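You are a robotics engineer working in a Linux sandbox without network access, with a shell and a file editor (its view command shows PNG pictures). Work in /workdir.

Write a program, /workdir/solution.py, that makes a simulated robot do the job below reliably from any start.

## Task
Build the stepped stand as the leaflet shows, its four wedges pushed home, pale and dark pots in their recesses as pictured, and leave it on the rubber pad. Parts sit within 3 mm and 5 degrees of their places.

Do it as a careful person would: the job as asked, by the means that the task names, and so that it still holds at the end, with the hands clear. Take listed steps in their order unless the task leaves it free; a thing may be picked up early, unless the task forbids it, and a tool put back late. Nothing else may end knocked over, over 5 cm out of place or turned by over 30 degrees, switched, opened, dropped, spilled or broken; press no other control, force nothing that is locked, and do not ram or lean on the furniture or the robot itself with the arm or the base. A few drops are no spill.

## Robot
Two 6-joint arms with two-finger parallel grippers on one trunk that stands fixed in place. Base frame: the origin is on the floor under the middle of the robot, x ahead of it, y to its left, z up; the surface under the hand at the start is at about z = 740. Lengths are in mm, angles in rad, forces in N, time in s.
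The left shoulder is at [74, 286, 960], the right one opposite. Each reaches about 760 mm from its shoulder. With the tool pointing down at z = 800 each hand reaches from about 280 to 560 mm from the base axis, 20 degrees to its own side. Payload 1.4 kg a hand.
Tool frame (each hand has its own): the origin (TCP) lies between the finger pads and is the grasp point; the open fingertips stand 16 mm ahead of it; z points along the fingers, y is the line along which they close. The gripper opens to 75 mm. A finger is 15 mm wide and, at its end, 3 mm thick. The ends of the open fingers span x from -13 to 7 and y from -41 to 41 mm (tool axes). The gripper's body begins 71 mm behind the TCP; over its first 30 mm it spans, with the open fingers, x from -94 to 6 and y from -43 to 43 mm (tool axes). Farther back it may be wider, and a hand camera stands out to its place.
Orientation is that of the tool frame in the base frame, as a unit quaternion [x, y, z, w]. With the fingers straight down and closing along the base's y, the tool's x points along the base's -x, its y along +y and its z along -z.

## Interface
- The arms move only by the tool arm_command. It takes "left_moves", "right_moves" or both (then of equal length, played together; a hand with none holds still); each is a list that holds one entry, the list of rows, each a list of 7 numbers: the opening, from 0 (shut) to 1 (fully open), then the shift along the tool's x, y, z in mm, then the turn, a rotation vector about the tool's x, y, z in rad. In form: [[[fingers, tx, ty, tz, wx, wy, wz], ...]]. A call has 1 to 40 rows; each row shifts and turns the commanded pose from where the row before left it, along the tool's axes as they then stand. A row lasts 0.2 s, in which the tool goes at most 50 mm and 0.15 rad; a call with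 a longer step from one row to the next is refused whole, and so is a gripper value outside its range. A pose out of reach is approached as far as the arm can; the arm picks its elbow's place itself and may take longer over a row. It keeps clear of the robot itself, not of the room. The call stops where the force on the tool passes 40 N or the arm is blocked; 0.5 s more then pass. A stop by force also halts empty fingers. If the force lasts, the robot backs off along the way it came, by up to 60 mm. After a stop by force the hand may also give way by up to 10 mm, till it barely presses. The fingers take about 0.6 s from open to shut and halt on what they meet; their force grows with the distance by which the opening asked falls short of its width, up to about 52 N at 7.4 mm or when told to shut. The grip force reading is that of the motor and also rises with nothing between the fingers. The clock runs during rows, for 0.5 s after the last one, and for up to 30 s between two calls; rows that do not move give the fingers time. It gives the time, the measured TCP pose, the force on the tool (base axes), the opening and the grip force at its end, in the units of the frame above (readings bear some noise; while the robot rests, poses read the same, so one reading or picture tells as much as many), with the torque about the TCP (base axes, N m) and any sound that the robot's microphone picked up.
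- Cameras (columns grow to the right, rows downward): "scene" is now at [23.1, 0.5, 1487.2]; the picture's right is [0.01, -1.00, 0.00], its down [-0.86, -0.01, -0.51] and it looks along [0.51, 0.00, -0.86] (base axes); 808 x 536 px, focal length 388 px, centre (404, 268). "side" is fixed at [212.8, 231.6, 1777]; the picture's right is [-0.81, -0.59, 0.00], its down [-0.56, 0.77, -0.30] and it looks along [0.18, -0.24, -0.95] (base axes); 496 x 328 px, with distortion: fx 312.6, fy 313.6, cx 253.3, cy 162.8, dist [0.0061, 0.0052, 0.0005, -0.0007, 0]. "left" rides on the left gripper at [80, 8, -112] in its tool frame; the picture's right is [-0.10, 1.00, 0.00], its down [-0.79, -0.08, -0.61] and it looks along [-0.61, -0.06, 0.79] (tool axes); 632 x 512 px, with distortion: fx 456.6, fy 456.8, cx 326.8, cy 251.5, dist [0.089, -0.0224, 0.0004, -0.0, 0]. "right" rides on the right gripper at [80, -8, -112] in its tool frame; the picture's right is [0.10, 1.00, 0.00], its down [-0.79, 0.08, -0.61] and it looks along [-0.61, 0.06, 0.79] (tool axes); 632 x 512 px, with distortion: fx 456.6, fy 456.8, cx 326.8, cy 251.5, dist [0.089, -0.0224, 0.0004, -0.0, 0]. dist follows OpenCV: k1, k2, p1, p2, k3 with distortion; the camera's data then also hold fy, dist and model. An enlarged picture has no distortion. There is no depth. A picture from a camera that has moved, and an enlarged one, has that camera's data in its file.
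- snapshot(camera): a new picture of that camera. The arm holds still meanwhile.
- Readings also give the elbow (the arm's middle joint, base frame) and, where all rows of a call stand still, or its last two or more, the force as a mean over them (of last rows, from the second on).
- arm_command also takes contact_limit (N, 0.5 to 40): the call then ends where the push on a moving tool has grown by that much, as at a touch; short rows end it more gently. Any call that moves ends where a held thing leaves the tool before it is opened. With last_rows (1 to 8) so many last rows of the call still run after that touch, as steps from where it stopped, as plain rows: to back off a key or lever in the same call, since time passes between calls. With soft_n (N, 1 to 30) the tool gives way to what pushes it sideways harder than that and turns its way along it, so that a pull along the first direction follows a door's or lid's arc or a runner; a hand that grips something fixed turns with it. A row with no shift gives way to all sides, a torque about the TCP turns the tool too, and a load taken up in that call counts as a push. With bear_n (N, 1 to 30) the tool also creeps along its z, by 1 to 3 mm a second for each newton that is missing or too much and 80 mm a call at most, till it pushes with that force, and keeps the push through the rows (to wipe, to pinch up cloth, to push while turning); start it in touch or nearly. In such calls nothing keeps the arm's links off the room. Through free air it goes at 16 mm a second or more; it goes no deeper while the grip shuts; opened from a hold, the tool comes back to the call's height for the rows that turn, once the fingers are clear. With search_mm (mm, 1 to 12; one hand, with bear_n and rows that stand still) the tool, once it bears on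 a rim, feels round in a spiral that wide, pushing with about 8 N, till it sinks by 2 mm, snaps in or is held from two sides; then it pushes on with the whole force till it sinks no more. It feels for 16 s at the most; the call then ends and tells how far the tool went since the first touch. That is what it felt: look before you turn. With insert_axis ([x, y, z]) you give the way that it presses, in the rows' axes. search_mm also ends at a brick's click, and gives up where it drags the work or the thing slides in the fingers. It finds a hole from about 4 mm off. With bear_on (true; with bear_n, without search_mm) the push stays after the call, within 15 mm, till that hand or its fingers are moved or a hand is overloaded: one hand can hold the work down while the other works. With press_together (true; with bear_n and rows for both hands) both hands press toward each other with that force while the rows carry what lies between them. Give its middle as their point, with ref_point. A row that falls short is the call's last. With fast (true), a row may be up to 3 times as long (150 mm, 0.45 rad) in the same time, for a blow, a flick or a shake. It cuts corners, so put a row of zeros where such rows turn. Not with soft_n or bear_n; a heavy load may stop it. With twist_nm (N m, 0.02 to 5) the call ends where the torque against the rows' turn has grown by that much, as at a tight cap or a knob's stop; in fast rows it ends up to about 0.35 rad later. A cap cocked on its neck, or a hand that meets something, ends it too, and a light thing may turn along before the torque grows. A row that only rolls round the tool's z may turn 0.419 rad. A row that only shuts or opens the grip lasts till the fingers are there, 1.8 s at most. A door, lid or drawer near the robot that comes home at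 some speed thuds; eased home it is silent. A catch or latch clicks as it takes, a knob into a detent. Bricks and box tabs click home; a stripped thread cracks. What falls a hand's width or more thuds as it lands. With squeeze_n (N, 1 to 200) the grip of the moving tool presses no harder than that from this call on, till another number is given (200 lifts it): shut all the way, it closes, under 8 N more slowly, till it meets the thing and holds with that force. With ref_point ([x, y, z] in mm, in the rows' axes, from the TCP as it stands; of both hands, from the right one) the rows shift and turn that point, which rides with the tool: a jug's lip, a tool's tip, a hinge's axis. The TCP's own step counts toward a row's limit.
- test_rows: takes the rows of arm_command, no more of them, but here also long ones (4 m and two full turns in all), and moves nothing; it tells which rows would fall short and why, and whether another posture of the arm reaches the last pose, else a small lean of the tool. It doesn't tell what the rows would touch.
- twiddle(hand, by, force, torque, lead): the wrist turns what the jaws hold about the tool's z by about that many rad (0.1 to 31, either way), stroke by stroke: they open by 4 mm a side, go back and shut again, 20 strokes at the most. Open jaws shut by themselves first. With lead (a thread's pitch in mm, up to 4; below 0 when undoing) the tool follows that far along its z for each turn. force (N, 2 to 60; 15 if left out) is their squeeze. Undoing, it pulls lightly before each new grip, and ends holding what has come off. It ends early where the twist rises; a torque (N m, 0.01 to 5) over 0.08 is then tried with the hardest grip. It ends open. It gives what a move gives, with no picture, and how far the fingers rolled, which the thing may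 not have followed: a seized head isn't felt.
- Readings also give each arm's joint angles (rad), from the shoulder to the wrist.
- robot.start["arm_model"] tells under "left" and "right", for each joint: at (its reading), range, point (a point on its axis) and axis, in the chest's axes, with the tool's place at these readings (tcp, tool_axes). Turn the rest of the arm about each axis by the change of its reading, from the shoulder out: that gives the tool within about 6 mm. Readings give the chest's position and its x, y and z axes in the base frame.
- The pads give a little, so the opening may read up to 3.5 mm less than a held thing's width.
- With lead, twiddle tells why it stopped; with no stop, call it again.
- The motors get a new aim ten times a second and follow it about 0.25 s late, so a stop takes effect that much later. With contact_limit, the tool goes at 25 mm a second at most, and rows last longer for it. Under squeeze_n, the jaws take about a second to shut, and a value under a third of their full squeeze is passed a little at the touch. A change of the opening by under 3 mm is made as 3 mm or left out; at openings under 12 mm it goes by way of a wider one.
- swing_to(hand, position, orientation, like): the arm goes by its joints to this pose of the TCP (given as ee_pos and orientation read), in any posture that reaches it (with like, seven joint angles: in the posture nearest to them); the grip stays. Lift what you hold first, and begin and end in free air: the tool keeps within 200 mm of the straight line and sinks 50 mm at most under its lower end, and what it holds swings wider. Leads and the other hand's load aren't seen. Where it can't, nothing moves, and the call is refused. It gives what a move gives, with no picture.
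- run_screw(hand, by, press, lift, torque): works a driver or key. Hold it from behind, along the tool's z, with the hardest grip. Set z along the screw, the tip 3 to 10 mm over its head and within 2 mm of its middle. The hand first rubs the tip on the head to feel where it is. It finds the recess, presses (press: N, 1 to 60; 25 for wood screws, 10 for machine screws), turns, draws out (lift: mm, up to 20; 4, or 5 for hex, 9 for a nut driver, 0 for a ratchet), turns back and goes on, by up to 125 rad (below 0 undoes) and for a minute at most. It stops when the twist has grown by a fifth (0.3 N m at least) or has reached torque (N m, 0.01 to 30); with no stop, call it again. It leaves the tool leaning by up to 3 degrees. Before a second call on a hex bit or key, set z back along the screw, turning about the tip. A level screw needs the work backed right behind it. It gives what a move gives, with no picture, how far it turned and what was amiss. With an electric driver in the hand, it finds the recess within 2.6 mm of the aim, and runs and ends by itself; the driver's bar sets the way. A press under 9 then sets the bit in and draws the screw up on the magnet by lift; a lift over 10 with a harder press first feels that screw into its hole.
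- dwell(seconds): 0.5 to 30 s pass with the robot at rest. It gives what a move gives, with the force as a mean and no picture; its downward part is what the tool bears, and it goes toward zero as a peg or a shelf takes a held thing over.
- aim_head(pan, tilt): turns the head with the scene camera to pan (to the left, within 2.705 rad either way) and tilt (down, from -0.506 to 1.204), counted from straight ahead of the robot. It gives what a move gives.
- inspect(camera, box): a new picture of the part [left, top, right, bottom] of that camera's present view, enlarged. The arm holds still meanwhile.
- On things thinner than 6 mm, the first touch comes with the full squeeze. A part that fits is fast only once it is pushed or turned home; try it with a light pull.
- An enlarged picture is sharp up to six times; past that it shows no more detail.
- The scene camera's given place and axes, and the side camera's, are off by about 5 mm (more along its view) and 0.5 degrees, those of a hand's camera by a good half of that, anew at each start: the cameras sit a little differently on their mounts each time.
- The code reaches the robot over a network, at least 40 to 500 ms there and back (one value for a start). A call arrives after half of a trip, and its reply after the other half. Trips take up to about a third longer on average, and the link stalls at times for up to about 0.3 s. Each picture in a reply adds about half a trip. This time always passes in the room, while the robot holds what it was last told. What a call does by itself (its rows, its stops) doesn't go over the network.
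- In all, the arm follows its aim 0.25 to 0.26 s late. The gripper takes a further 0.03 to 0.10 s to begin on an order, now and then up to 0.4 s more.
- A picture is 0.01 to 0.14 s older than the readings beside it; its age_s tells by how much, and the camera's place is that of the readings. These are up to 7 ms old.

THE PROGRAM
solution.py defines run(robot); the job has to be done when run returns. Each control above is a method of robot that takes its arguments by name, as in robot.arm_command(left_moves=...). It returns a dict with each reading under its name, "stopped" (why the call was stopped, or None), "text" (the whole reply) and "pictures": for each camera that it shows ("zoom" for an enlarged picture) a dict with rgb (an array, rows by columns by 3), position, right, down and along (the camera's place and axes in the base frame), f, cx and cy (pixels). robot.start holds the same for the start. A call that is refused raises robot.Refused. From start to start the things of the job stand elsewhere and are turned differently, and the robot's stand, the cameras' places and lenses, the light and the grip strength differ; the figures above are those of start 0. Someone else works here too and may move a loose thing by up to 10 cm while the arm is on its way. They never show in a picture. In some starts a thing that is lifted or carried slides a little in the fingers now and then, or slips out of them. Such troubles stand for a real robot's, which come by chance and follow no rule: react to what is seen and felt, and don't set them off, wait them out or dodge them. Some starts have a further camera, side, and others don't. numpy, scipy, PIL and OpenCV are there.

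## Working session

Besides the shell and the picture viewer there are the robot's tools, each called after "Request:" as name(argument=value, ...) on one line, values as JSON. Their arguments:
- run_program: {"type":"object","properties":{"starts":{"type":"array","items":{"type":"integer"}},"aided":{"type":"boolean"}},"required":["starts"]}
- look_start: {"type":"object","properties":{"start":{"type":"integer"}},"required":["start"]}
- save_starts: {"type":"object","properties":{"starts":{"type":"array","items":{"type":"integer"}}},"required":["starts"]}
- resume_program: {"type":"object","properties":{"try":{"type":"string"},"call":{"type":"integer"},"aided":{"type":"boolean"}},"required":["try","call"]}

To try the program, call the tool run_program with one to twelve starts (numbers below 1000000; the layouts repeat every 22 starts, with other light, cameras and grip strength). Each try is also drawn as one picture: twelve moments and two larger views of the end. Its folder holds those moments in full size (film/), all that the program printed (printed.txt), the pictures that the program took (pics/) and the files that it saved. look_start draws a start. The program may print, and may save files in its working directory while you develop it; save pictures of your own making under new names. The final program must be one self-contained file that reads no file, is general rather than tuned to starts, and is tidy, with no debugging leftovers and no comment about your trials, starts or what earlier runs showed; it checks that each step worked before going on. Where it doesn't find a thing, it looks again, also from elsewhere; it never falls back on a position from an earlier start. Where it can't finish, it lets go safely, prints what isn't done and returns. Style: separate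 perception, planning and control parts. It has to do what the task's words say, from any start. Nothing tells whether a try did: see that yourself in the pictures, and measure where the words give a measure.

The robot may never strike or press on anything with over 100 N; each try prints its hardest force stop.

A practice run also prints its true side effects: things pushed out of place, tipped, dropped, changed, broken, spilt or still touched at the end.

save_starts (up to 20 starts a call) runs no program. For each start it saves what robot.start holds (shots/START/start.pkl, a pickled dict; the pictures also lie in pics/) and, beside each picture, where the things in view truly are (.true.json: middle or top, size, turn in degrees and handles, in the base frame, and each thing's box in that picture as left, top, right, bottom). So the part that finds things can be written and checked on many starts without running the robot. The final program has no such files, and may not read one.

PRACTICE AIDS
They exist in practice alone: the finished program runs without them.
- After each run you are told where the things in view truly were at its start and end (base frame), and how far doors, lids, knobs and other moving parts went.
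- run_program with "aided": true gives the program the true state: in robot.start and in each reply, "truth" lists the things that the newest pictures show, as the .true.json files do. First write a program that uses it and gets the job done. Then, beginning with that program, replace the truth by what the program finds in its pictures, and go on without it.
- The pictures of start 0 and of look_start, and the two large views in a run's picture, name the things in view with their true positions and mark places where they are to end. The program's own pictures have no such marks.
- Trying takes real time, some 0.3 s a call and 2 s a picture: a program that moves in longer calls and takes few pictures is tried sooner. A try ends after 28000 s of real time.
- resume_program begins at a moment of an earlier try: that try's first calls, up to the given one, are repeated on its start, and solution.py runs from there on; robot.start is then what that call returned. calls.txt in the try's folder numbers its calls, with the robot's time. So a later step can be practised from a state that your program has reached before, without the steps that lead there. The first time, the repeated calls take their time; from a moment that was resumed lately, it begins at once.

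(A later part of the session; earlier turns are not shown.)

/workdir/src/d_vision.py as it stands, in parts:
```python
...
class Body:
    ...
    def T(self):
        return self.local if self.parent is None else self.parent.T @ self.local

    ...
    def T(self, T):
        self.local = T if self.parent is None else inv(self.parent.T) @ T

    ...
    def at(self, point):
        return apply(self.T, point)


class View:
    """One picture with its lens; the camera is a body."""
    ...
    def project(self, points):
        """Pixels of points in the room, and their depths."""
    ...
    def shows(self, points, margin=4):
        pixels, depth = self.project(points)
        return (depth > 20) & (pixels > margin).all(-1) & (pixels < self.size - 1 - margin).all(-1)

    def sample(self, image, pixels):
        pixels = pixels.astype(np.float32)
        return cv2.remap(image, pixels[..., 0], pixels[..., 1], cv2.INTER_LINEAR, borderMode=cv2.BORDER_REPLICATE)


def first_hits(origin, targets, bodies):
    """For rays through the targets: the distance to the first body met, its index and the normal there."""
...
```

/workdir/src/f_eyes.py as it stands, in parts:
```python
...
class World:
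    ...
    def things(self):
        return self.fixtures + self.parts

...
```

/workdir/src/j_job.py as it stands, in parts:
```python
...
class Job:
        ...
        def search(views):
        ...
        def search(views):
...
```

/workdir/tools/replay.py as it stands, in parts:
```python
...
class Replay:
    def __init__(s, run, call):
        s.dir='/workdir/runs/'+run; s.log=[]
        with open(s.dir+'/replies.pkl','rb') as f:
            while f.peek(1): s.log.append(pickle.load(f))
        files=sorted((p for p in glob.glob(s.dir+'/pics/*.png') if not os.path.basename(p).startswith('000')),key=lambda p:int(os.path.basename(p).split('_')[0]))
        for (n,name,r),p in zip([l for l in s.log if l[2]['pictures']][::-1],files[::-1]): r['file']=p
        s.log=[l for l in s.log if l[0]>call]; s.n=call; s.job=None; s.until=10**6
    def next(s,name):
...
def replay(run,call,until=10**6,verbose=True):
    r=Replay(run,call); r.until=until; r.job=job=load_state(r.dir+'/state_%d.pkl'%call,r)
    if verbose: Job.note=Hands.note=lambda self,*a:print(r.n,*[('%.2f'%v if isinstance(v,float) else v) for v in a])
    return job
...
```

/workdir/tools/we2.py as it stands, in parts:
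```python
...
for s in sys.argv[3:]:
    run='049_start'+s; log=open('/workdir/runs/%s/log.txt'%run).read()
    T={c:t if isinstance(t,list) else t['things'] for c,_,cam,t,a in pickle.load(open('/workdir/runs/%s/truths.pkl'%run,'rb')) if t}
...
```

```bash
cd /workdir && sed -n '/^def spread/,/^def unit/p;/^def along/,+6p;/^def hinged/,+6p' src/a_geom.py | head -40; cat > /tmp/col.py <<'E'
from replay import *
for run,state,call in (('052_start63',553,586),('052_start73',403,436),('052_start60',None,None),('052_start75',None,None),('052_start66',None,None)):
    if state is None:
        s=open('/workdir/runs/%s/log.txt'%run).read(); import re
        state=int(re.search(r'\[(\d+) \d+s\] STATE wedge 1 0',s)[1]); call=None
    job=replay(run,state); r=job.rig.robot
    n,kind,rep=next(l for l in r.log if l[1]=='scene' and (call is None or l[0]==call))
    p=next(iter(rep['pictures'].values())); p['rgb']=cv2.imread(rep['file'])[...,::-1].copy(); v=View(p,job.eyes.head)
    out=[]
    for b in job.world.things():
        inside=np.random.default_rng(0).uniform(0.8*b.shape.low+0.2*b.shape.middle,0.8*b.shape.high+0.2*b.shape.middle,(300,3)); pts=b.at(inside); room=job.world.things()
        pts=pts[(first_hits(v.camera.T[:3,3],pts,room)[1]==room.index(b))&v.shows(pts)]
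        if len(pts)>20:
            t=np.median(v.sample(v.tones,v.project(pts)[0][None])[0],0); out.append('%s %.2f/%.2f'%(b.name[:9],t@(1,-0.7,-0.3),t.mean()))
    print(run[-2:],'; '.join(out))
E
cd tools && cp /tmp/col.py . && python3 col.py; rm col.py
```

```text
63 pad 0.07/3.94; table -0.05/4.50; rack 0.26/4.48; sign hold 0.24/4.37; wedge hol 0.27/4.55; board 0.24/4.98; board 0.22/4.91; shelf 0.26/5.09; shelf 0.28/4.97; shelf 0.30/5.03; stretcher 0.38/4.67; stretcher 0.35/4.84; pot 0.19/4.19; pot 0.33/3.94; sign -0.24/4.11; wedge 0.34/3.60; wedge 0.39/3.71
73 pad 0.06/4.06; table -0.03/4.60; rack 0.27/4.61; sign hold 0.25/4.49; wedge hol 0.29/4.65; board 0.23/5.13; board 0.21/5.04; shelf 0.27/5.18; shelf 0.26/5.22; shelf 0.29/5.16; stretcher 0.36/4.85; stretcher 0.35/4.87; pot 0.20/4.44; pot 0.21/4.39; sign -0.26/4.16; wedge 0.36/3.70; wedge 0.42/3.96
60 pad 0.05/4.10; rack 0.26/4.59; sign hold 0.23/4.49; wedge hol 0.26/4.49; board 0.21/4.97; stretcher 0.35/4.92; stretcher 0.33/4.95; pot 0.31/4.04; pot 0.34/3.87; pot 0.34/4.09; pot 0.20/4.44; pot 0.17/4.54; pot 0.18/4.40; sign -0.28/4.04; wedge 0.32/3.59; wedge 0.38/3.85; wedge 0.36/3.74; wedge 0.35/3.77
75 pad 0.01/4.16; table -0.12/4.65; rack 0.20/4.69; sign hold 0.19/4.58; leaflet 0.03/5.42; wedge hol 0.20/4.64; board 0.19/5.16; board 0.18/5.04; stretcher 0.30/4.90; stretcher 0.28/5.06; pot 0.31/4.02; pot 0.13/4.68; pot 0.29/4.31; pot 0.14/4.51; pot 0.31/4.14; pot 0.13/4.54; sign -0.28/4.25; wedge 0.34/3.86; wedge 0.35/4.03; wedge 0.35/3.90; wedge 0.34/3.88
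66 pad 0.04/4.19; rack 0.25/4.69; sign hold 0.22/4.56; wedge hol 0.26/4.59; board 0.19/5.10; stretcher 0.34/5.01; stretcher 0.32/5.03; pot 0.18/4.50; pot 0.33/4.05; pot 0.18/4.57; pot 0.17/4.45; pot 0.35/4.06; pot 0.37/3.98; sign -0.30/4.14; wedge 0.34/3.71; wedge 0.37/3.98; wedge 0.36/3.84; wedge 0.38/3.87
```

```bash
cd /workdir && wc -l src/*.py && cat src/f_eyes.py
```

```text
    75 src/a_geom.py
   150 src/b_kin.py
   216 src/c_shapes.py
   280 src/d_vision.py
    61 src/e_find.py
   227 src/f_eyes.py
   158 src/g_plan.py
   202 src/h_arm.py
   328 src/i_hands.py
   901 src/j_job.py
  2598 total


# ---------------------------------------------------------------- perception: the room as the cameras show it

class Trouble(Exception):
    """A step did not work out."""


ON_TABLE = spread((2.5, 2.5, 0.02), (0.02, 0.02, 2.0))
FIXED = spread(0.05, 0.01)


def fallen(T):
    return T[2, 2] < 0.7


def resting_doubt(T):
    """How well the pose of a part that rests on the table is known at first sight."""
    return along(spread((2.5, 2.5, 0.7), (1, 1, 3)), T) if fallen(T) else ON_TABLE


def camera_pose(picture):
    u, _, vt = np.linalg.svd(np.array([picture["right"], picture["down"], picture["along"]], float).T)
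    return pose(picture["position"], u @ vt)


def corners_of(bodies):
    return np.vstack([b.at(b.shape.corners) for b in bodies])


def bedded(shape, T, beds):
    """A pose on the table, raised and tilted as far as the flat bodies under it demand."""
    points, middle = apply(T, shape.outline), apply(T, shape.middle)
    eye = middle + 1e5 * Z
    short = eye[2] - first_hits(eye, points, beds)[0] - points[:, 2]
    if short.max() < 1:
        return T
    levers = np.c_[(points - middle)[:, :2], np.ones(len(points))]
    a, b, rise = linprog(Z, -levers, -np.maximum(short, TABLE_Z - points[:, 2]), bounds=[(-0.15, 0.15)] * 2 + [(0, None)]).x
    return shifted(turned(T, np.array([b, -a, 0]), middle), Z * rise)


class World:
    """The bodies that have been seen, and the fences round what is only to be kept clear of."""

    def __init__(self):
        self.fixtures, self.parts, self.fences = [], [], []
        self.pad = None
        self.trunk = Body("trunk", Shape([block((-80, 150), (-405, 405), (600, 893))]), np.eye(4))

    def things(self):
        return self.fixtures + self.parts

    def of(self, shape):
        return [b for b in self.things() if b.shape is shape]

    def flat_parts(self):
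        return [b for b in self.parts if corners_of([b])[:, 2].max() < TABLE_Z + 15]

    def set_pad(self, T):
        self.pad = Body("pad", PAD, T, doubt=FIXED)
        self.fixtures = [self.pad, Body("table", TABLE, np.eye(4), self.pad)]
        self.fences = [Body("fence", Shape([solid]), np.eye(4), self.pad) for solid in (
            block((-400, 520), (-480, -443), (-40, 700)), block((510, 550), (-450, 700), (-40, 700)),
            block((-170, 520), (395, 560), (-40, 40)), block((-170, 520), (550, 700), (-40, 220)))]
        self.fences.append(self.trunk)


class Eyes:
    """Takes pictures, finds the parts in them and keeps their poses up to date."""

    def __init__(self, rig, world):
        self.rig, self.world = rig, world
        self.head = self.wide = None
        self.absent = []

    def face(self, point):
        """Turns the head to a place on the table."""
        self.rig.call("aim_head", pan=math.atan2(point[1], point[0]), tilt=1.04)
        picture = self.rig.picture("scene")
        self.head = Body("head", None, camera_pose(picture), doubt=spread((5, 5, 8), 0.5))
        self.wide = View(picture, self.head)

    def scene_view(self, points):
        """The scene camera's picture, enlarged round some points."""
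        pixels = self.wide.project(points)[0]
        low, high = pixels.min(0) - 4, pixels.max(0) + 4
        half = max(((high - low) / self.wide.size).max(), 1 / 6) * self.wide.size / 2
        half = np.minimum(half, self.wide.size / 2)
        middle = np.clip((low + high) / 2, half, self.wide.size - half)
        return View(self.rig.picture("scene", [int(v) for v in (*(middle - half), *(middle + half))]), self.head)

    def hand_view(self, arm):
        return View(self.rig.picture(arm.side), arm.camera)

    def tiles(self, low, high):
        """Enlarged views that cover a rectangle of the table."""
        xs, ys = (np.linspace(a, b, 1 + math.ceil((b - a) / size)) for a, b, size in zip(low, high, (300, 400)))
        return [self.scene_view(block(x, y, (TABLE_Z, TABLE_Z + 60))) for x in zip(xs, xs[1:]) for y in zip(ys, ys[1:])]

    def fit(self, views, seen, free):
        room = self.world.things() + [b for b in seen if b not in self.world.things() and b.shape.tint != DARK]
        fingers = [f for arm in self.rig.arms for f in arm.fingers]
        screens = [b for arm in self.rig.arms for b in arm.links + [arm.tool]] + [self.world.trunk]
        return Fit(views, seen, free, room + fingers, screens).solve()

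    def wary_fit(self, views, seen, free):
        """A fit that takes the bodies to be undisturbed, but for those that the pictures show clearly better elsewhere
        and, with them, the first."""
        doubts = [b.doubt for b in free]

        def trial(disturbed):
            for body, doubt, share in zip(free, doubts, disturbed):
                body.doubt = doubt + max(0.005, share) * body.surprise
            fit = self.fit(views, seen, free)
            fit.undo()
            for body, doubt in zip(free, doubts):
                body.doubt = doubt
            return fit

        best, wide = trial([0] * len(free)), trial([1] * len(free))
        before, after = (np.array([fit.support(body) for body in (None, *free)]) for fit in (best, wide))
        gains = (after - before)[:, 1] * (np.minimum(before, after)[:, 0] >= 10)
        if gains.max() > 0.12 and gains.sum() > 0.1:
            disturbed = [True, *(gains[2:] > 0.05)]
            best = wide if all(disturbed) else trial(disturbed)
        best.redo()
        return best

    @staticmethod
    def confirms(fit, body, least=0.5, points=12, view=None):
        count, strength = fit.support(body, view)
        return count >= points and strength >= least

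    @staticmethod
    def refutes(fit, body, faintest, points=40):
        count, strength = fit.support(body)
        return count >= points and strength < faintest

    def search(self, views, low, high, name, shape, rest, turns, count=1, least=0.65, beds=()):
        """Up to so many new bodies of one shape in a rectangle of the table; they may rest on the beds."""
        found, failures, others = [], 0, self.world.things() if shape in (*LOOSE, WEDGE) else self.world.parts
        if count <= 0:
            return found
        apart = max(15, 0.6 * np.ptp(apply(rest, shape.corners), axis=0)[:2].min())
        for score, T in Overhead(views, low, high).candidates(shape, rest, np.radians(turns), count + 14, apart):
            body = Body(name, shape, bedded(shape, T, beds), doubt=resting_doubt(T))
            if len(found) == count or score < 0.25 or failures > 4:
                break
            if any(overlap(body, other) > 5 for other in others + found):
                continue
            fit = self.fit(views, [body], [body])
            if self.confirms(fit, body, least, 25):
                fit.keep()
                found.append(body)
            else:
                failures += 1
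        return found

    def calibrate_head(self, views):
        """Sets the scene camera's pose by the pad and the parts that lie or stand about it."""
        parts = self.world.parts
        for _ in range(2):
            self.head.doubt = spread((5, 5, 8), 0.5)
            for part in parts:
                part.doubt = ON_TABLE
            self.fit(views, [self.world.pad] + parts, [self.head] + parts).keep()

    def calibrate_hand(self, arm, pictures):
        """Sets a hand camera's pose by its own fingers, seen at several openings."""
        camera = Body("camera", None, arm.camera.local, doubt=arm.camera.doubt)
        for picture, opening in pictures:
            fingers = [Body("finger", shape, T) for shape, T in finger_poses(opening)]
            fit = Fit([View(picture, camera)], fingers, [camera], fingers).solve()
            if fit.support()[1] < 0.5:
                fit.undo()
            else:
                fit.keep()
                camera.doubt = 2 * camera.doubt
        arm.camera.local = camera.local

    def look(self, arm, free=(), need=None, scene=None, expect=(), faintest=0.45):
        """Measures the hand and some bodies against all that the hand's camera sees, and the scene camera round the
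        given points. Gives the fit if the bodies needed were seen and the expected ones not missed; if not, nothing is
        changed."""
        views = [self.hand_view(arm)] + ([] if scene is None else [self.scene_view(scene)])
        near = [b for b in self.world.things() if b.shape is not TABLE and b.shape is not LEAFLET
                and np.linalg.norm(b.at(b.shape.middle) - arm.tool.at(50 * Z)) < 310]
        arm.tool.doubt = arm.calibration.tool_doubt()
        fit = self.wary_fit(views, near, [arm.tool, *free])
        count, strength = fit.support(view=views[0])
        good = count >= 25 and strength >= min(0.5, faintest + 0.1) and not any(self.refutes(fit, b, faintest) for b in expect) \
            and all(self.confirms(fit, b) for b in (free if need is None else need))
        self.absent = [b for b in near if b.shape in LOOSE and not b.parent and self.refutes(fit, b, 0.2)]
        if good:
            fit.keep()
            seen = arm.tool.T
            arm.calibration.learn(seen, arm.tool.doubt)
        else:
            fit.undo()
        arm.refresh()
        return fit if good else None

    def check(self, bodies, least=0.5):
        """Measures some bodies with the scene camera alone; tells whether they were there."""
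        fit = self.wary_fit([self.scene_view(corners_of(bodies))], bodies, bodies)
        good = all(self.confirms(fit, b, least, 25) for b in bodies)
        if good:
            fit.keep()
        else:
            fit.undo()
        return good

    def misses(self, view, body, faintest=0.5):
        """Whether a view has a clear sight of a body's place and doesn't show it there."""
        doubt, body.doubt = body.doubt, 0.5 * resting_doubt(body.T)
        fit = self.fit([view], [body], [body])
        fit.undo()
        body.doubt = doubt
        return self.refutes(fit, body, faintest, 25)

    def shade(self, view, body):
        """How light a body looks in a view."""
        inside = np.random.default_rng(0).uniform(0.8 * body.shape.low, 0.8 * body.shape.high, (300, 3))
        points, room = body.at(inside), self.world.things() + [b for arm in self.rig.arms for b in arm.bodies()]
        points = points[first_hits(view.camera.T[:3, 3], points, room)[1] == room.index(body)]
        return float(np.median(view.sample(view.tones, view.project(points)[0][None]).mean(-1)))
```

```bash
cd /workdir && sed -n 1,470p src/j_job.py
```

```text
# ---------------------------------------------------------------- the job

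WORK_AREA = (-175, -450), (420, 460)
SCOOP = 12.0


def board_grasps():
    return [Grasp((x, 0, 88), X, 12, lean, merit=-0.15 * abs(lean - 30) - 0.2 * abs(x - 28), spare=18)
            for x in (18, 28, 38) for lean in range(15, 60, 5)]


def stretcher_grasps():
    return [Grasp((0, y, -4.5), -Y, 32, lean, tip, merit=-0.15 * abs(lean - 30) - 0.1 * abs(y) - 1.5 * abs(tip))
            for y in (0, 15, 30) for lean in range(15, 50, 5) for tip in (0, 3, 6, 9)]


def wedge_grasps():
    """The hand leans to the wedge's -x side and has its camera there."""
    return [Grasp((-2.2, 0, 30), X, 7, lean, merit=-0.1 * abs(lean - 30), spare=12) for lean in range(8, 58, 2)]


def blind_wedge_grasps():
    """The hand stands almost upright, with its camera on the wedge's +x side."""
    return [Grasp((0, 0, 30), -X, 7, lean, merit=-0.3 * abs(lean + 8), spare=12) for lean in range(-20, 0, 2)]


def shelf_grasps():
    return [Grasp((0, y, 1.5), -Y, 58, lean, tip, merit=-0.15 * abs(lean - 30) - 0.12 * abs(y - 5) - 1.5 * abs(tip))
            for y in (-10, 0, 10, 35) for lean in range(15, 50, 5) for tip in (0, 3, 6)]


def sign_grasps(side):
    return [Grasp((0, side * y, 27), -side * Y, 6, lean, side * tip, spare=16,
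                  merit=-0.15 * abs(lean - 30) - 0.05 * abs(y - 20) - 1.5 * abs(tip))
            for y in (0, 20, 40, 60) for lean in range(15, 65, 5) for tip in (0, 3, 6, 9)]


@functools.cache
def pot_grasps():
    """Round the whole pot or, where there is no room for that, by one wall."""
    leans = range(-15, 70, 5)
    return [Grasp((0, 0, 34), X, 46, lean, 0, -0.15 * abs(lean - 25) - 0.4 * (abs(turn) + abs(18 - spare)), spare, 0, turn)
            for lean in leans for turn, spare in ((0, 18), (0, 12), (12, 20), (-12, 20), (22, 24), (-22, 24))] \
        + [Grasp((2, side * 20.6, 39), X, 4, lean, 0, -18 - 0.15 * abs(lean - 20) - 0.3 * abs(turn), 15, side * -6.2, turn)
           for lean in leans for side in (1, -1) for turn in (0, 13, -13, 25, -25)]


def lying(shape):
    """The pose of a pot or a wedge that lies on its side on the plane z = 0, with its top towards +x."""
    R = rot(Y * math.radians(83.8)) if shape is POT else rot(Y * math.pi / 2) @ rot(Z * math.pi / 2)
    return pose(-Z * (shape.solids @ R[2]).min(), R)


@functools.cache
def fallen_grasps(shape):
    """Across a pot or a wedge that lies on its side, the fingers slanting towards its foot by as much as need be; or
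    along the wedge."""
    frame, slants = inv(lying(shape)), range(-48, 75, 6)
    if shape is POT:
        return [Grasp((37, 0, 14), sense * X, 46, -sense * slant, 0, -0.1 * abs(slant - 45) - 0.4 * abs(turn), 16, 0, turn, frame)
                for sense in (1, -1) for slant in slants for turn in (0, 14, -14, 26, -26)]
    return [Grasp((29, 0, 1.2), sense * X, 18, -sense * slant, 0, -0.1 * abs(slant - 45) - 0.4 * abs(turn), 13, 0, turn, frame)
            for sense in (1, -1) for slant in slants for turn in (0, 18, -18)] \
        + [Grasp((20, 0, 1.2), sense * Y, 40, lean, merit=-10, spare=12, frame=frame) for sense in (1, -1) for lean in range(-12, 50, 6)]


def rim_grasps():
    """The far rim of a shelf's recess."""
    return [Grasp((24.5, y, RECESS_Z + 0.7), -Y, 9, lean, merit=-0.2 * lean, spare=11)
            for y in (RECESS_Y, -RECESS_Y) for lean in range(5, 40, 5)]


def rakes(shape):
    """The open fingertips behind a flat part, just over the table."""
    height = shape.high[2] - shape.low[2]
    return [Grasp((shape.high[0] + 10 + height * math.tan(math.radians(lean)), 0, shape.low[2] + 3), X, 60, lean,
                  merit=-0.2 * lean) for lean in range(20, 70, 5)]


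def in_mortise(x, depth, up, droop):
    """A stretcher's pose in the first board's frame: so deep in a mortise, so far over its floor, its far end drooping."""
    return pose((x, 6, MORTISE_Z - 7 + up), rot(X * -math.radians(droop))) @ pose((0, TENON_END - depth, 6))


def standing(T):
    """The nearest pose that is upright on the pad."""
    return pose((*T[:2, 3], PAD_Z), rot(Z * yaw_of(T)))


def above(spot):
    """The poses of a part on its way down to a spot."""
    return [shifted(spot, Z * up) for up in (2, 25)]


def resting_poses(shape):
    """How a part may rest on the table, and the turns about the vertical that tell those poses apart."""
    upright, half = pose(Z * (TABLE_Z - shape.low[2])), 180 // len(shape.symmetries)
    if shape in (POT, WEDGE):
        return [(upright, range(-half, half, 5)), (shifted(lying(shape), Z * TABLE_Z), range(-180, 180, 5))]
    return [(upright, range(-half, half, 2))]


class Job:
    def __init__(self, robot):
        self.rig, self.world = Rig(robot), World()
        self.eyes = Eyes(self.rig, self.world)
        self.hands = Hands(self.rig, self.world, self.eyes)
        self.left, self.right = self.rig.arms
        self.used, self.boards, self.frame, self.pale, self.stand = [], [], [], [], None

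    # -- finding things

    def outlooks(self, low, high):
        """Views of a rectangle of the table: the scene camera's, then, while a free hand goes from place to place over
        it, the scene camera's again and that hand's."""
        hands, eyes = self.hands, self.eyes
        yield eyes.tiles(low, high)
        for y, x in itertools.product(*(np.linspace(a, b, 2 * math.ceil((b - a) / 330) + 1)[1::2]
                                        for a, b in zip(low[::-1], high[::-1]))):
            arm = self.left if y > 0 else self.right
            poses = [hand_pose((np.clip(x - back, 240, 440), y, 1010), X, lean) for back, lean in ((60, -15), (140, 0), (220, 10))]
            poses = [T for T in poses if not arm.held and hands.planner(arm).ease([T])]
            if poses:
                hands.travel(arm, poses[0])
                yield eyes.tiles(low, high)
                if eyes.look(arm):
                    yield [eyes.hand_view(arm)]

    def seek(self, low, high, search):
        """Searches a rectangle from more and more places until the search, given the views, tells of success."""
        found = any(search(views) for views in self.outlooks(low, high))
        self.make_way()
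        return found

    def make_way(self):
        for arm in self.rig.arms:
            if not arm.held:
                self.hands.park(arm)

    def around(self, low, high):
        """A rectangle given from the pad's middle."""
        return self.world.pad.T[:2, 3] + low, self.world.pad.T[:2, 3] + high

    def start_up(self):
        """Takes the arms out of sight, finds the pad and sets up the hands' cameras."""
        eyes, world = self.eyes, self.world
        for arm, y in ((self.left, 400), (self.right, -360)):
            above = [shifted(arm.tool.T, Z * up) for up in (50, 25, 0)]
            arm.glide([next((T for T in above if arm.slack(T) > 0.06), above[-1])])
            arm.swing(hand_pose((300, y, 1015), X, 15))
        for y in (-50, 60, -160):
            eyes.face((380, y))
            pads = eyes.search([eyes.wide], (150, -350), (650, 250), "pad", PAD, pose(Z * PAD_Z), range(-20, 21), least=0.5)
            if pads:
                break
        else:
            raise Trouble("the pad is not to be seen")
        world.set_pad(pads[0].T)
        for arm in self.rig.arms:
            pictures = []
            arm.glide([hand_pose((400, 330 if arm.sign > 0 else world.pad.T[1, 3] - 300, 1050), X, 62)])
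            for opening in (75, 41, 14):
                arm.set_fingers(opening)
                pictures.append((self.rig.picture(arm.side), arm.opening))
            eyes.calibrate_hand(arm, pictures)
            arm.glide([self.hands.rest_pose(arm)])
        eyes.face(world.pad.T[:2, 3])
        eyes.calibrate_head([eyes.wide, eyes.scene_view(corners_of([world.pad]))])

    def survey(self):
        """Finds the kit on the table."""
        eyes, world = self.eyes, self.world
        low, high = self.around(*WORK_AREA)
        near = range(-12, 13, 2)
        kit = (("board", BOARD, 2, pose(Z * 745), near, 0.4), ("shelf", SHELF, 3, *resting_poses(SHELF)[0], 0.65),
               ("stretcher", STRETCHER, 2, *resting_poses(STRETCHER)[0], 0.65), ("pot", POT, 6, *resting_poses(POT)[0], 0.65))

        def search(views):
            first = not world.parts
            for name, shape, count, rest, turns, least in kit:
                world.parts += eyes.search(views, low, high, name, shape, rest, turns, count - len(world.of(shape)), least=least)
            if first:
                eyes.calibrate_head(views)
            if len(world.of(BOARD)) == 2 and not world.of(RACK):
                self.boards = sorted(world.of(BOARD), key=lambda b: -b.T[1, 3])
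                rack = Body("rack", RACK, shifted(between(*(b.T for b in self.boards), 0.5), -5 * Z), doubt=ON_TABLE)
                world.fixtures.append(rack)
                eyes.fit(views, [rack, *self.boards], [rack, *self.boards]).keep()
            if not world.of(SIGN):
                self.find_sign(views)
            if not world.of(LEAFLET):
                world.fixtures += eyes.search(views, *self.around((150, -300), (400, 300)), "leaflet", LEAFLET,
                                              pose(Z * TABLE_Z), range(-20, 21), least=0.4)
            return world.of(SIGN) and all(len(world.of(shape)) == count for _, shape, count, *_ in kit)

        if not self.seek(low, high, search):
            raise Trouble("not all of the kit is to be seen")
        self.stand = Body("stand", None, world.pad.T @ pose((-10, -14, 0)))

    def find_sign(self, views):
        """The sign is as green as the table; its holder's front rib shows where it stands."""
        for rib in self.eyes.search(views, *self.around((130, -250), (340, 250)), "rib", SIGN_RIB, pose(Z * TABLE_Z),
                                    range(-20, 21, 2), 3, least=0.4):
            holder = Body("sign holder", SIGN_HOLDER, rib.T, doubt=ON_TABLE)
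            sign = Body("sign", SIGN, pose(Z * 5), holder, spread((0.4, 6, 0.05), (0.05, 1, 0.3)))
            fit = self.eyes.fit(views, [holder, sign], [holder, sign])
            if self.eyes.confirms(fit, sign, 0.65):
                fit.keep()
                sign.attach(None)
                self.world.fixtures.append(holder)
                self.world.parts.append(sign)
                return

    def warm_up(self):
        """Lets each hand see the table from a few sides, which tells its arm's errors."""
        pad = self.world.pad
        for arm, looks in ((self.left, (((-20, 220, 130), X, 10), ((20, 200, 110), -Y, 25))),
                           (self.right, (((0, -130, 250), X, 15), ((0, -80, 200), X, 30)))):
            for point, front, lean in looks:
                self.hands.travel(arm, hand_pose(pad.at(point), front, lean))
                self.eyes.look(arm)
            if arm is self.left:
                self.hands.park(arm)

    def loose(self, *shapes):
        return [b for shape in shapes for b in self.world.of(shape) if b not in self.used]

    def review(self, *shapes):
        """Makes sure that loose parts of some kinds have stayed where they were."""
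        parts = [b for b in self.loose(*shapes) if not b.parent]
        if parts:
            view = self.eyes.scene_view(corners_of(parts))
            for part in parts:
                if self.eyes.misses(view, part):
                    raise Lost(part)

    def find(self, part):
        """Searches for a part where it was, round there, then all over the table; tells whether it was found."""
        eyes, world = self.eyes, self.world
        part.doubt, part.surprise = resting_doubt(part.T), along(spread((4, 12, 0.1), (0.1, 0.1, 4)), part.T)
        if eyes.check([part], least=0.65):
            return True

        def search(views):
            beds = [world.pad] + world.flat_parts()
            bodies = [body for rest, turns in resting_poses(part.shape)
                      for body in eyes.search(views, low, high, part.name, part.shape, rest, turns, least=0.7, beds=beds)]
            if bodies:
                body = max(bodies, key=lambda body: eyes.fit(views, [body], [body]).support()[1])
                part.parent, part.local, part.doubt = None, body.T, body.doubt
            return bool(bodies)

        world.parts.remove(part)
        table, reach = self.around(*WORK_AREA), 130 + part.shape.high.max()
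        low, high = np.clip([part.T[:2, 3] - reach, part.T[:2, 3] + reach], *table)
        try:
            if not self.seek(low, high, search):
                low, high = table
                return self.seek(low, high, search)
            return True
        finally:
            world.parts.append(part)

    def attempt(self, step, *arguments):
        """Does a step; after a mishap, finds what went astray or backs off, and does it again."""
        mishap = None
        for _ in range(5):
            try:
                if mishap:
                    self.recover(mishap)
                return step(*arguments)
            except Trouble as trouble:
                self.note("TROUBLE", trouble, *([P6(trouble.part.T), TRUE(trouble.part.name)] if isinstance(trouble, Lost) else []))
                mishap = trouble
        raise mishap

    def recover(self, mishap):
        part = mishap.part if isinstance(mishap, Lost) else None
        for arm in self.rig.arms:
            if part and arm.held is part:
                self.hands.forget(arm)
        if self.world.pad:
            for arm in self.rig.arms:
                if not (arm.held and arm.held.shape is BOARD):
                    self.hands.withdraw(arm)
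            self.make_way()
        if self.frame and self.frame[0].parent is self.stand:
            self.watch()
        if part and not self.find(part):
            raise Lost(part)
        self.note("found", part and P6(part.T))
        for part in self.loose(POT, WEDGE):
            if not part.parent:
                self.stand_up(part)

    # -- getting hold of parts

    def fetch(self, arm, parts, grasps, later, ignore=(), doubt=ON_TABLE):
        """Picks up one of some like parts with a grasp that suits its later poses; where there is no such grasp, first
        moves the part to where there is."""
        hands = self.hands
        if arm.held:
            return arm.held
        part = self.easiest(arm, [part for part in parts if part.parent] or parts, grasps, later, ignore)
        for _ in range(3):
            grasp = part is not self.right.held and hands.choose(arm, part, grasps, later, ignore)
            if grasp:
                hands.take(arm, part, grasp, doubt)
                hands.lift(arm, 25)
                return part
            if part.shape in (STRETCHER, SHELF):
                self.shift(arm, part, grasps, later)
            else:
                self.pass_on(arm, part, grasps, later, ignore, doubt)
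        raise Trouble("the %s can't be taken" % part.name)

    def shift(self, arm, part, grasps, later):
        """Rakes a flat part nearer, or drags a shelf away from the trunk, to where the hand can span it."""
        hands, start = self.hands, part.T if part.T[0, 0] > 0 else part.T @ part.shape.symmetries[1]
        for way in sorted([*range(-200, -10, 10), *range(20, 80, 10)], key=abs):
            goal = start @ pose(X * (way + math.copysign(12, way)))
            part.T = start @ pose(X * way)
            fits = self.room_at(part, goal, 4) and hands.choose(arm, part, grasps, later)
            part.T = start
            means = rakes(part.shape) if way < 0 else rim_grasps() * (part.shape is SHELF)
            grasp = fits and hands.choose(arm, part, means, [shifted(goal, 3 * Z)], turnable=False)
            if grasp:
                return hands.slide(arm, part, grasp, goal, pinch=way > 0)
        raise Trouble("the %s is out of reach" % part.name)

    def room_at(self, part, T, room):
        others = [b for b in self.world.things() + self.world.fences[:1] if b is not part and b.shape is not TABLE]
        return Obstacles(others).clearance([(part.shape, T, 0)], room) >= room

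    def easiest(self, arm, parts, grasps, later, ignore):
        """Of like parts, the one that is best taken next."""
        def rank(part):
            grasp = self.hands.choose(arm, part, grasps, later, ignore)
            if grasp:
                return grasp.merit
            return -60 if self.hands.choose(arm, part, grasps, (), ignore) else -100 - part.T[0, 3]

        return max(parts, key=rank) if len(parts) > 1 else parts[0]

    def free_places(self, part, side=-1):
        """Where there is room on the table at one side of the pad, the nearest place first."""
        places = [self.world.pad.T @ pose((x, side * y, TABLE_Z - PAD_Z))
                  for x in range(-100, 240, 30) for y in range(190, 400, 30)]
        places = [T for T in places if self.room_at(part, T, 22)]
        return sorted(places, key=lambda T: np.linalg.norm(T[:3, 3] - part.T[:3, 3]))

    def spots(self, part, taker):
        """Where a part may be set down for a new grip."""
        if part.shape is not WEDGE:
            return self.free_places(part)
        spots = [self.frame[2 + index].T @ pose((0, y, 6), rot(Z * math.radians(turn)))
                 for index, y, turn in ((1, 0, 0), (0, 0, 90), (0, 40, -30), (0, 0, 0))]
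        return spots[taker is self.right:]

    def choose_at(self, spot, arm, part, *needs):
        """The grasp that a hand would choose if a part were at a spot."""
        holder, start, part.parent, part.local = part.parent, part.local, None, spot
        grasp = self.hands.choose(arm, part, *needs)
        part.parent, part.local = holder, start
        return grasp

    def nearer_arms(self, part):
        return self.rig.arms[::1 if part.T[1, 3] > self.world.pad.T[1, 3] + 60 else -1]

    def pass_on(self, taker, part, grasps, later, ignore, doubt):
        """Sets a part down where a hand can take it the way it is needed."""
        hands = self.hands
        giver = self.right if self.right.held else self.nearer_arms(part)[0]
        self.make_way()
        for spot in self.spots(part, taker):
            second = self.choose_at(spot, taker, part, grasps, later, ignore)
            if second and giver.held:
                first = hands.planner(giver, ignore).ease([hands.tool_for(giver, T) for T in above(spot)])
            else:
                first = second and hands.choose(giver, part, wedge_grasps() if part.shape is WEDGE else grasps,
                                                above(spot), ignore)
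            if first:
                break
        else:
            raise Trouble("the %s can't be brought to its place" % part.name)
        if not giver.held:
            hands.take(giver, part, first, doubt)
            hands.lift(giver, 25)
        hands.set_down(giver, spot)
        hands.park(giver)
        if not self.find(part):
            raise Lost(part)

    def ways_up(self, part):
        """Each hand, grasp and spot for standing a fallen part up; then those for laying it where that can be done."""
        grasps, usual = fallen_grasps(part.shape), pot_grasps() if part.shape is POT else wedge_grasps()
        turns = [pose(R=rot(Z * k * math.pi / 6)) for k in range(12)]

        def stands(start, means, place):
            spots = (place @ turn for turn in turns)
            ways = ((self.choose_at(start, arm, part, means, above(spot)), spot) for spot in spots)
            return next(((grasp, spot) for grasp, spot in ways if grasp and self.choose_at(spot, arm, part, usual)), None)

        for at_once, arm in itertools.product((True, False), self.nearer_arms(part)):
            means = [grasp for grasp in grasps if self.hands.choose(arm, part, [grasp])]
            tops = [b.T @ pose(Z * b.shape.high[2]) for b in self.world.of(RACK) + self.frame[2:] if part.shape is WEDGE]
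            for place in (tops[1:] + self.free_places(part, arm.sign)[::2] + tops[:1]) * bool(means):
                if at_once:
                    way = stands(part.T, means, place)
                    if way:
                        yield arm, self.hands.choose(arm, part, [way[0]], above(way[1])), way[1]
                    continue
                for spot in (place @ turn @ lying(part.shape) for turn in turns[3:10]):
                    grasp = self.hands.choose(arm, part, means, above(spot))
                    if grasp and stands(spot, grasps, place):
                        yield arm, grasp, spot

    def stand_up(self, part):
        for _ in range(3):
            if not fallen(part.T):
                return
            for arm, grasp, spot in itertools.islice(self.ways_up(part), 1):
                self.hands.take(arm, part, grasp, resting_doubt(part.T))
                self.hands.lift(arm, 25)
                self.hands.set_down(arm, spot)
                self.hands.park(arm)
        raise Trouble("the %s can't be stood up" % part.name)

    # -- the frame

    def stand_board(self, arm, board, T):
        hands = self.hands
        if arm.held is not board:
            self.hold(arm, board, [T], spread((2, 1, 0.1), (2, 0.1, 0.5)))
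            hands.lift(arm, 30)
        hands.carry(arm, lambda: shifted(T, Z * 14), lambda: hands.measure(arm, scene=board.at(BOARD.corners)))
        hands.bring(arm, shifted(T, Z * 3))
        arm.load = None
        arm.glide([hands.tool_for(arm, shifted(T, -Z * 3))], 0.1)

    def hold(self, arm, board, later=(), doubt=spread((1, 1, 0.2), (1.5, 0.1, 0.5))):
        """Gets hold of a board where it stands."""
        if arm.held is not board:
            grasp = self.hands.choose(arm, board, board_grasps(), later)
            if not grasp:
                raise Trouble("a board can't be taken")
            self.hands.take(arm, board, grasp, doubt)

    def first_board(self):
        self.stand_board(self.right, self.boards[0], self.stand.T @ pose(-Y * BOARD_Y))

    def stretcher(self, x):
        hands, arm, board = self.hands, self.left, self.boards[0]
        tip = -Y * TENON_END

        def place(depth, up=1.0, droop=3.0):
            return board.T @ in_mortise(x, depth, up, droop)

        def measure():
            board.doubt, board.surprise = spread(0.3, 0.15), spread(1.5, 0.7)
            hands.measure(arm, [board], corners_of([board, part]))

        self.hold(self.right, board)
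        later = [place(-20, 0), place(TENON, 0)]
        self.review(STRETCHER)
        part = self.fetch(arm, self.loose(STRETCHER), stretcher_grasps(), later)
        hands.carry(arm, lambda: place(-20, 4), measure)
        joint = Joint(place, 16, Z, (1.1, 2.4), tip, -board.T[:3, 1], push=(3, 3), enough=2)
```

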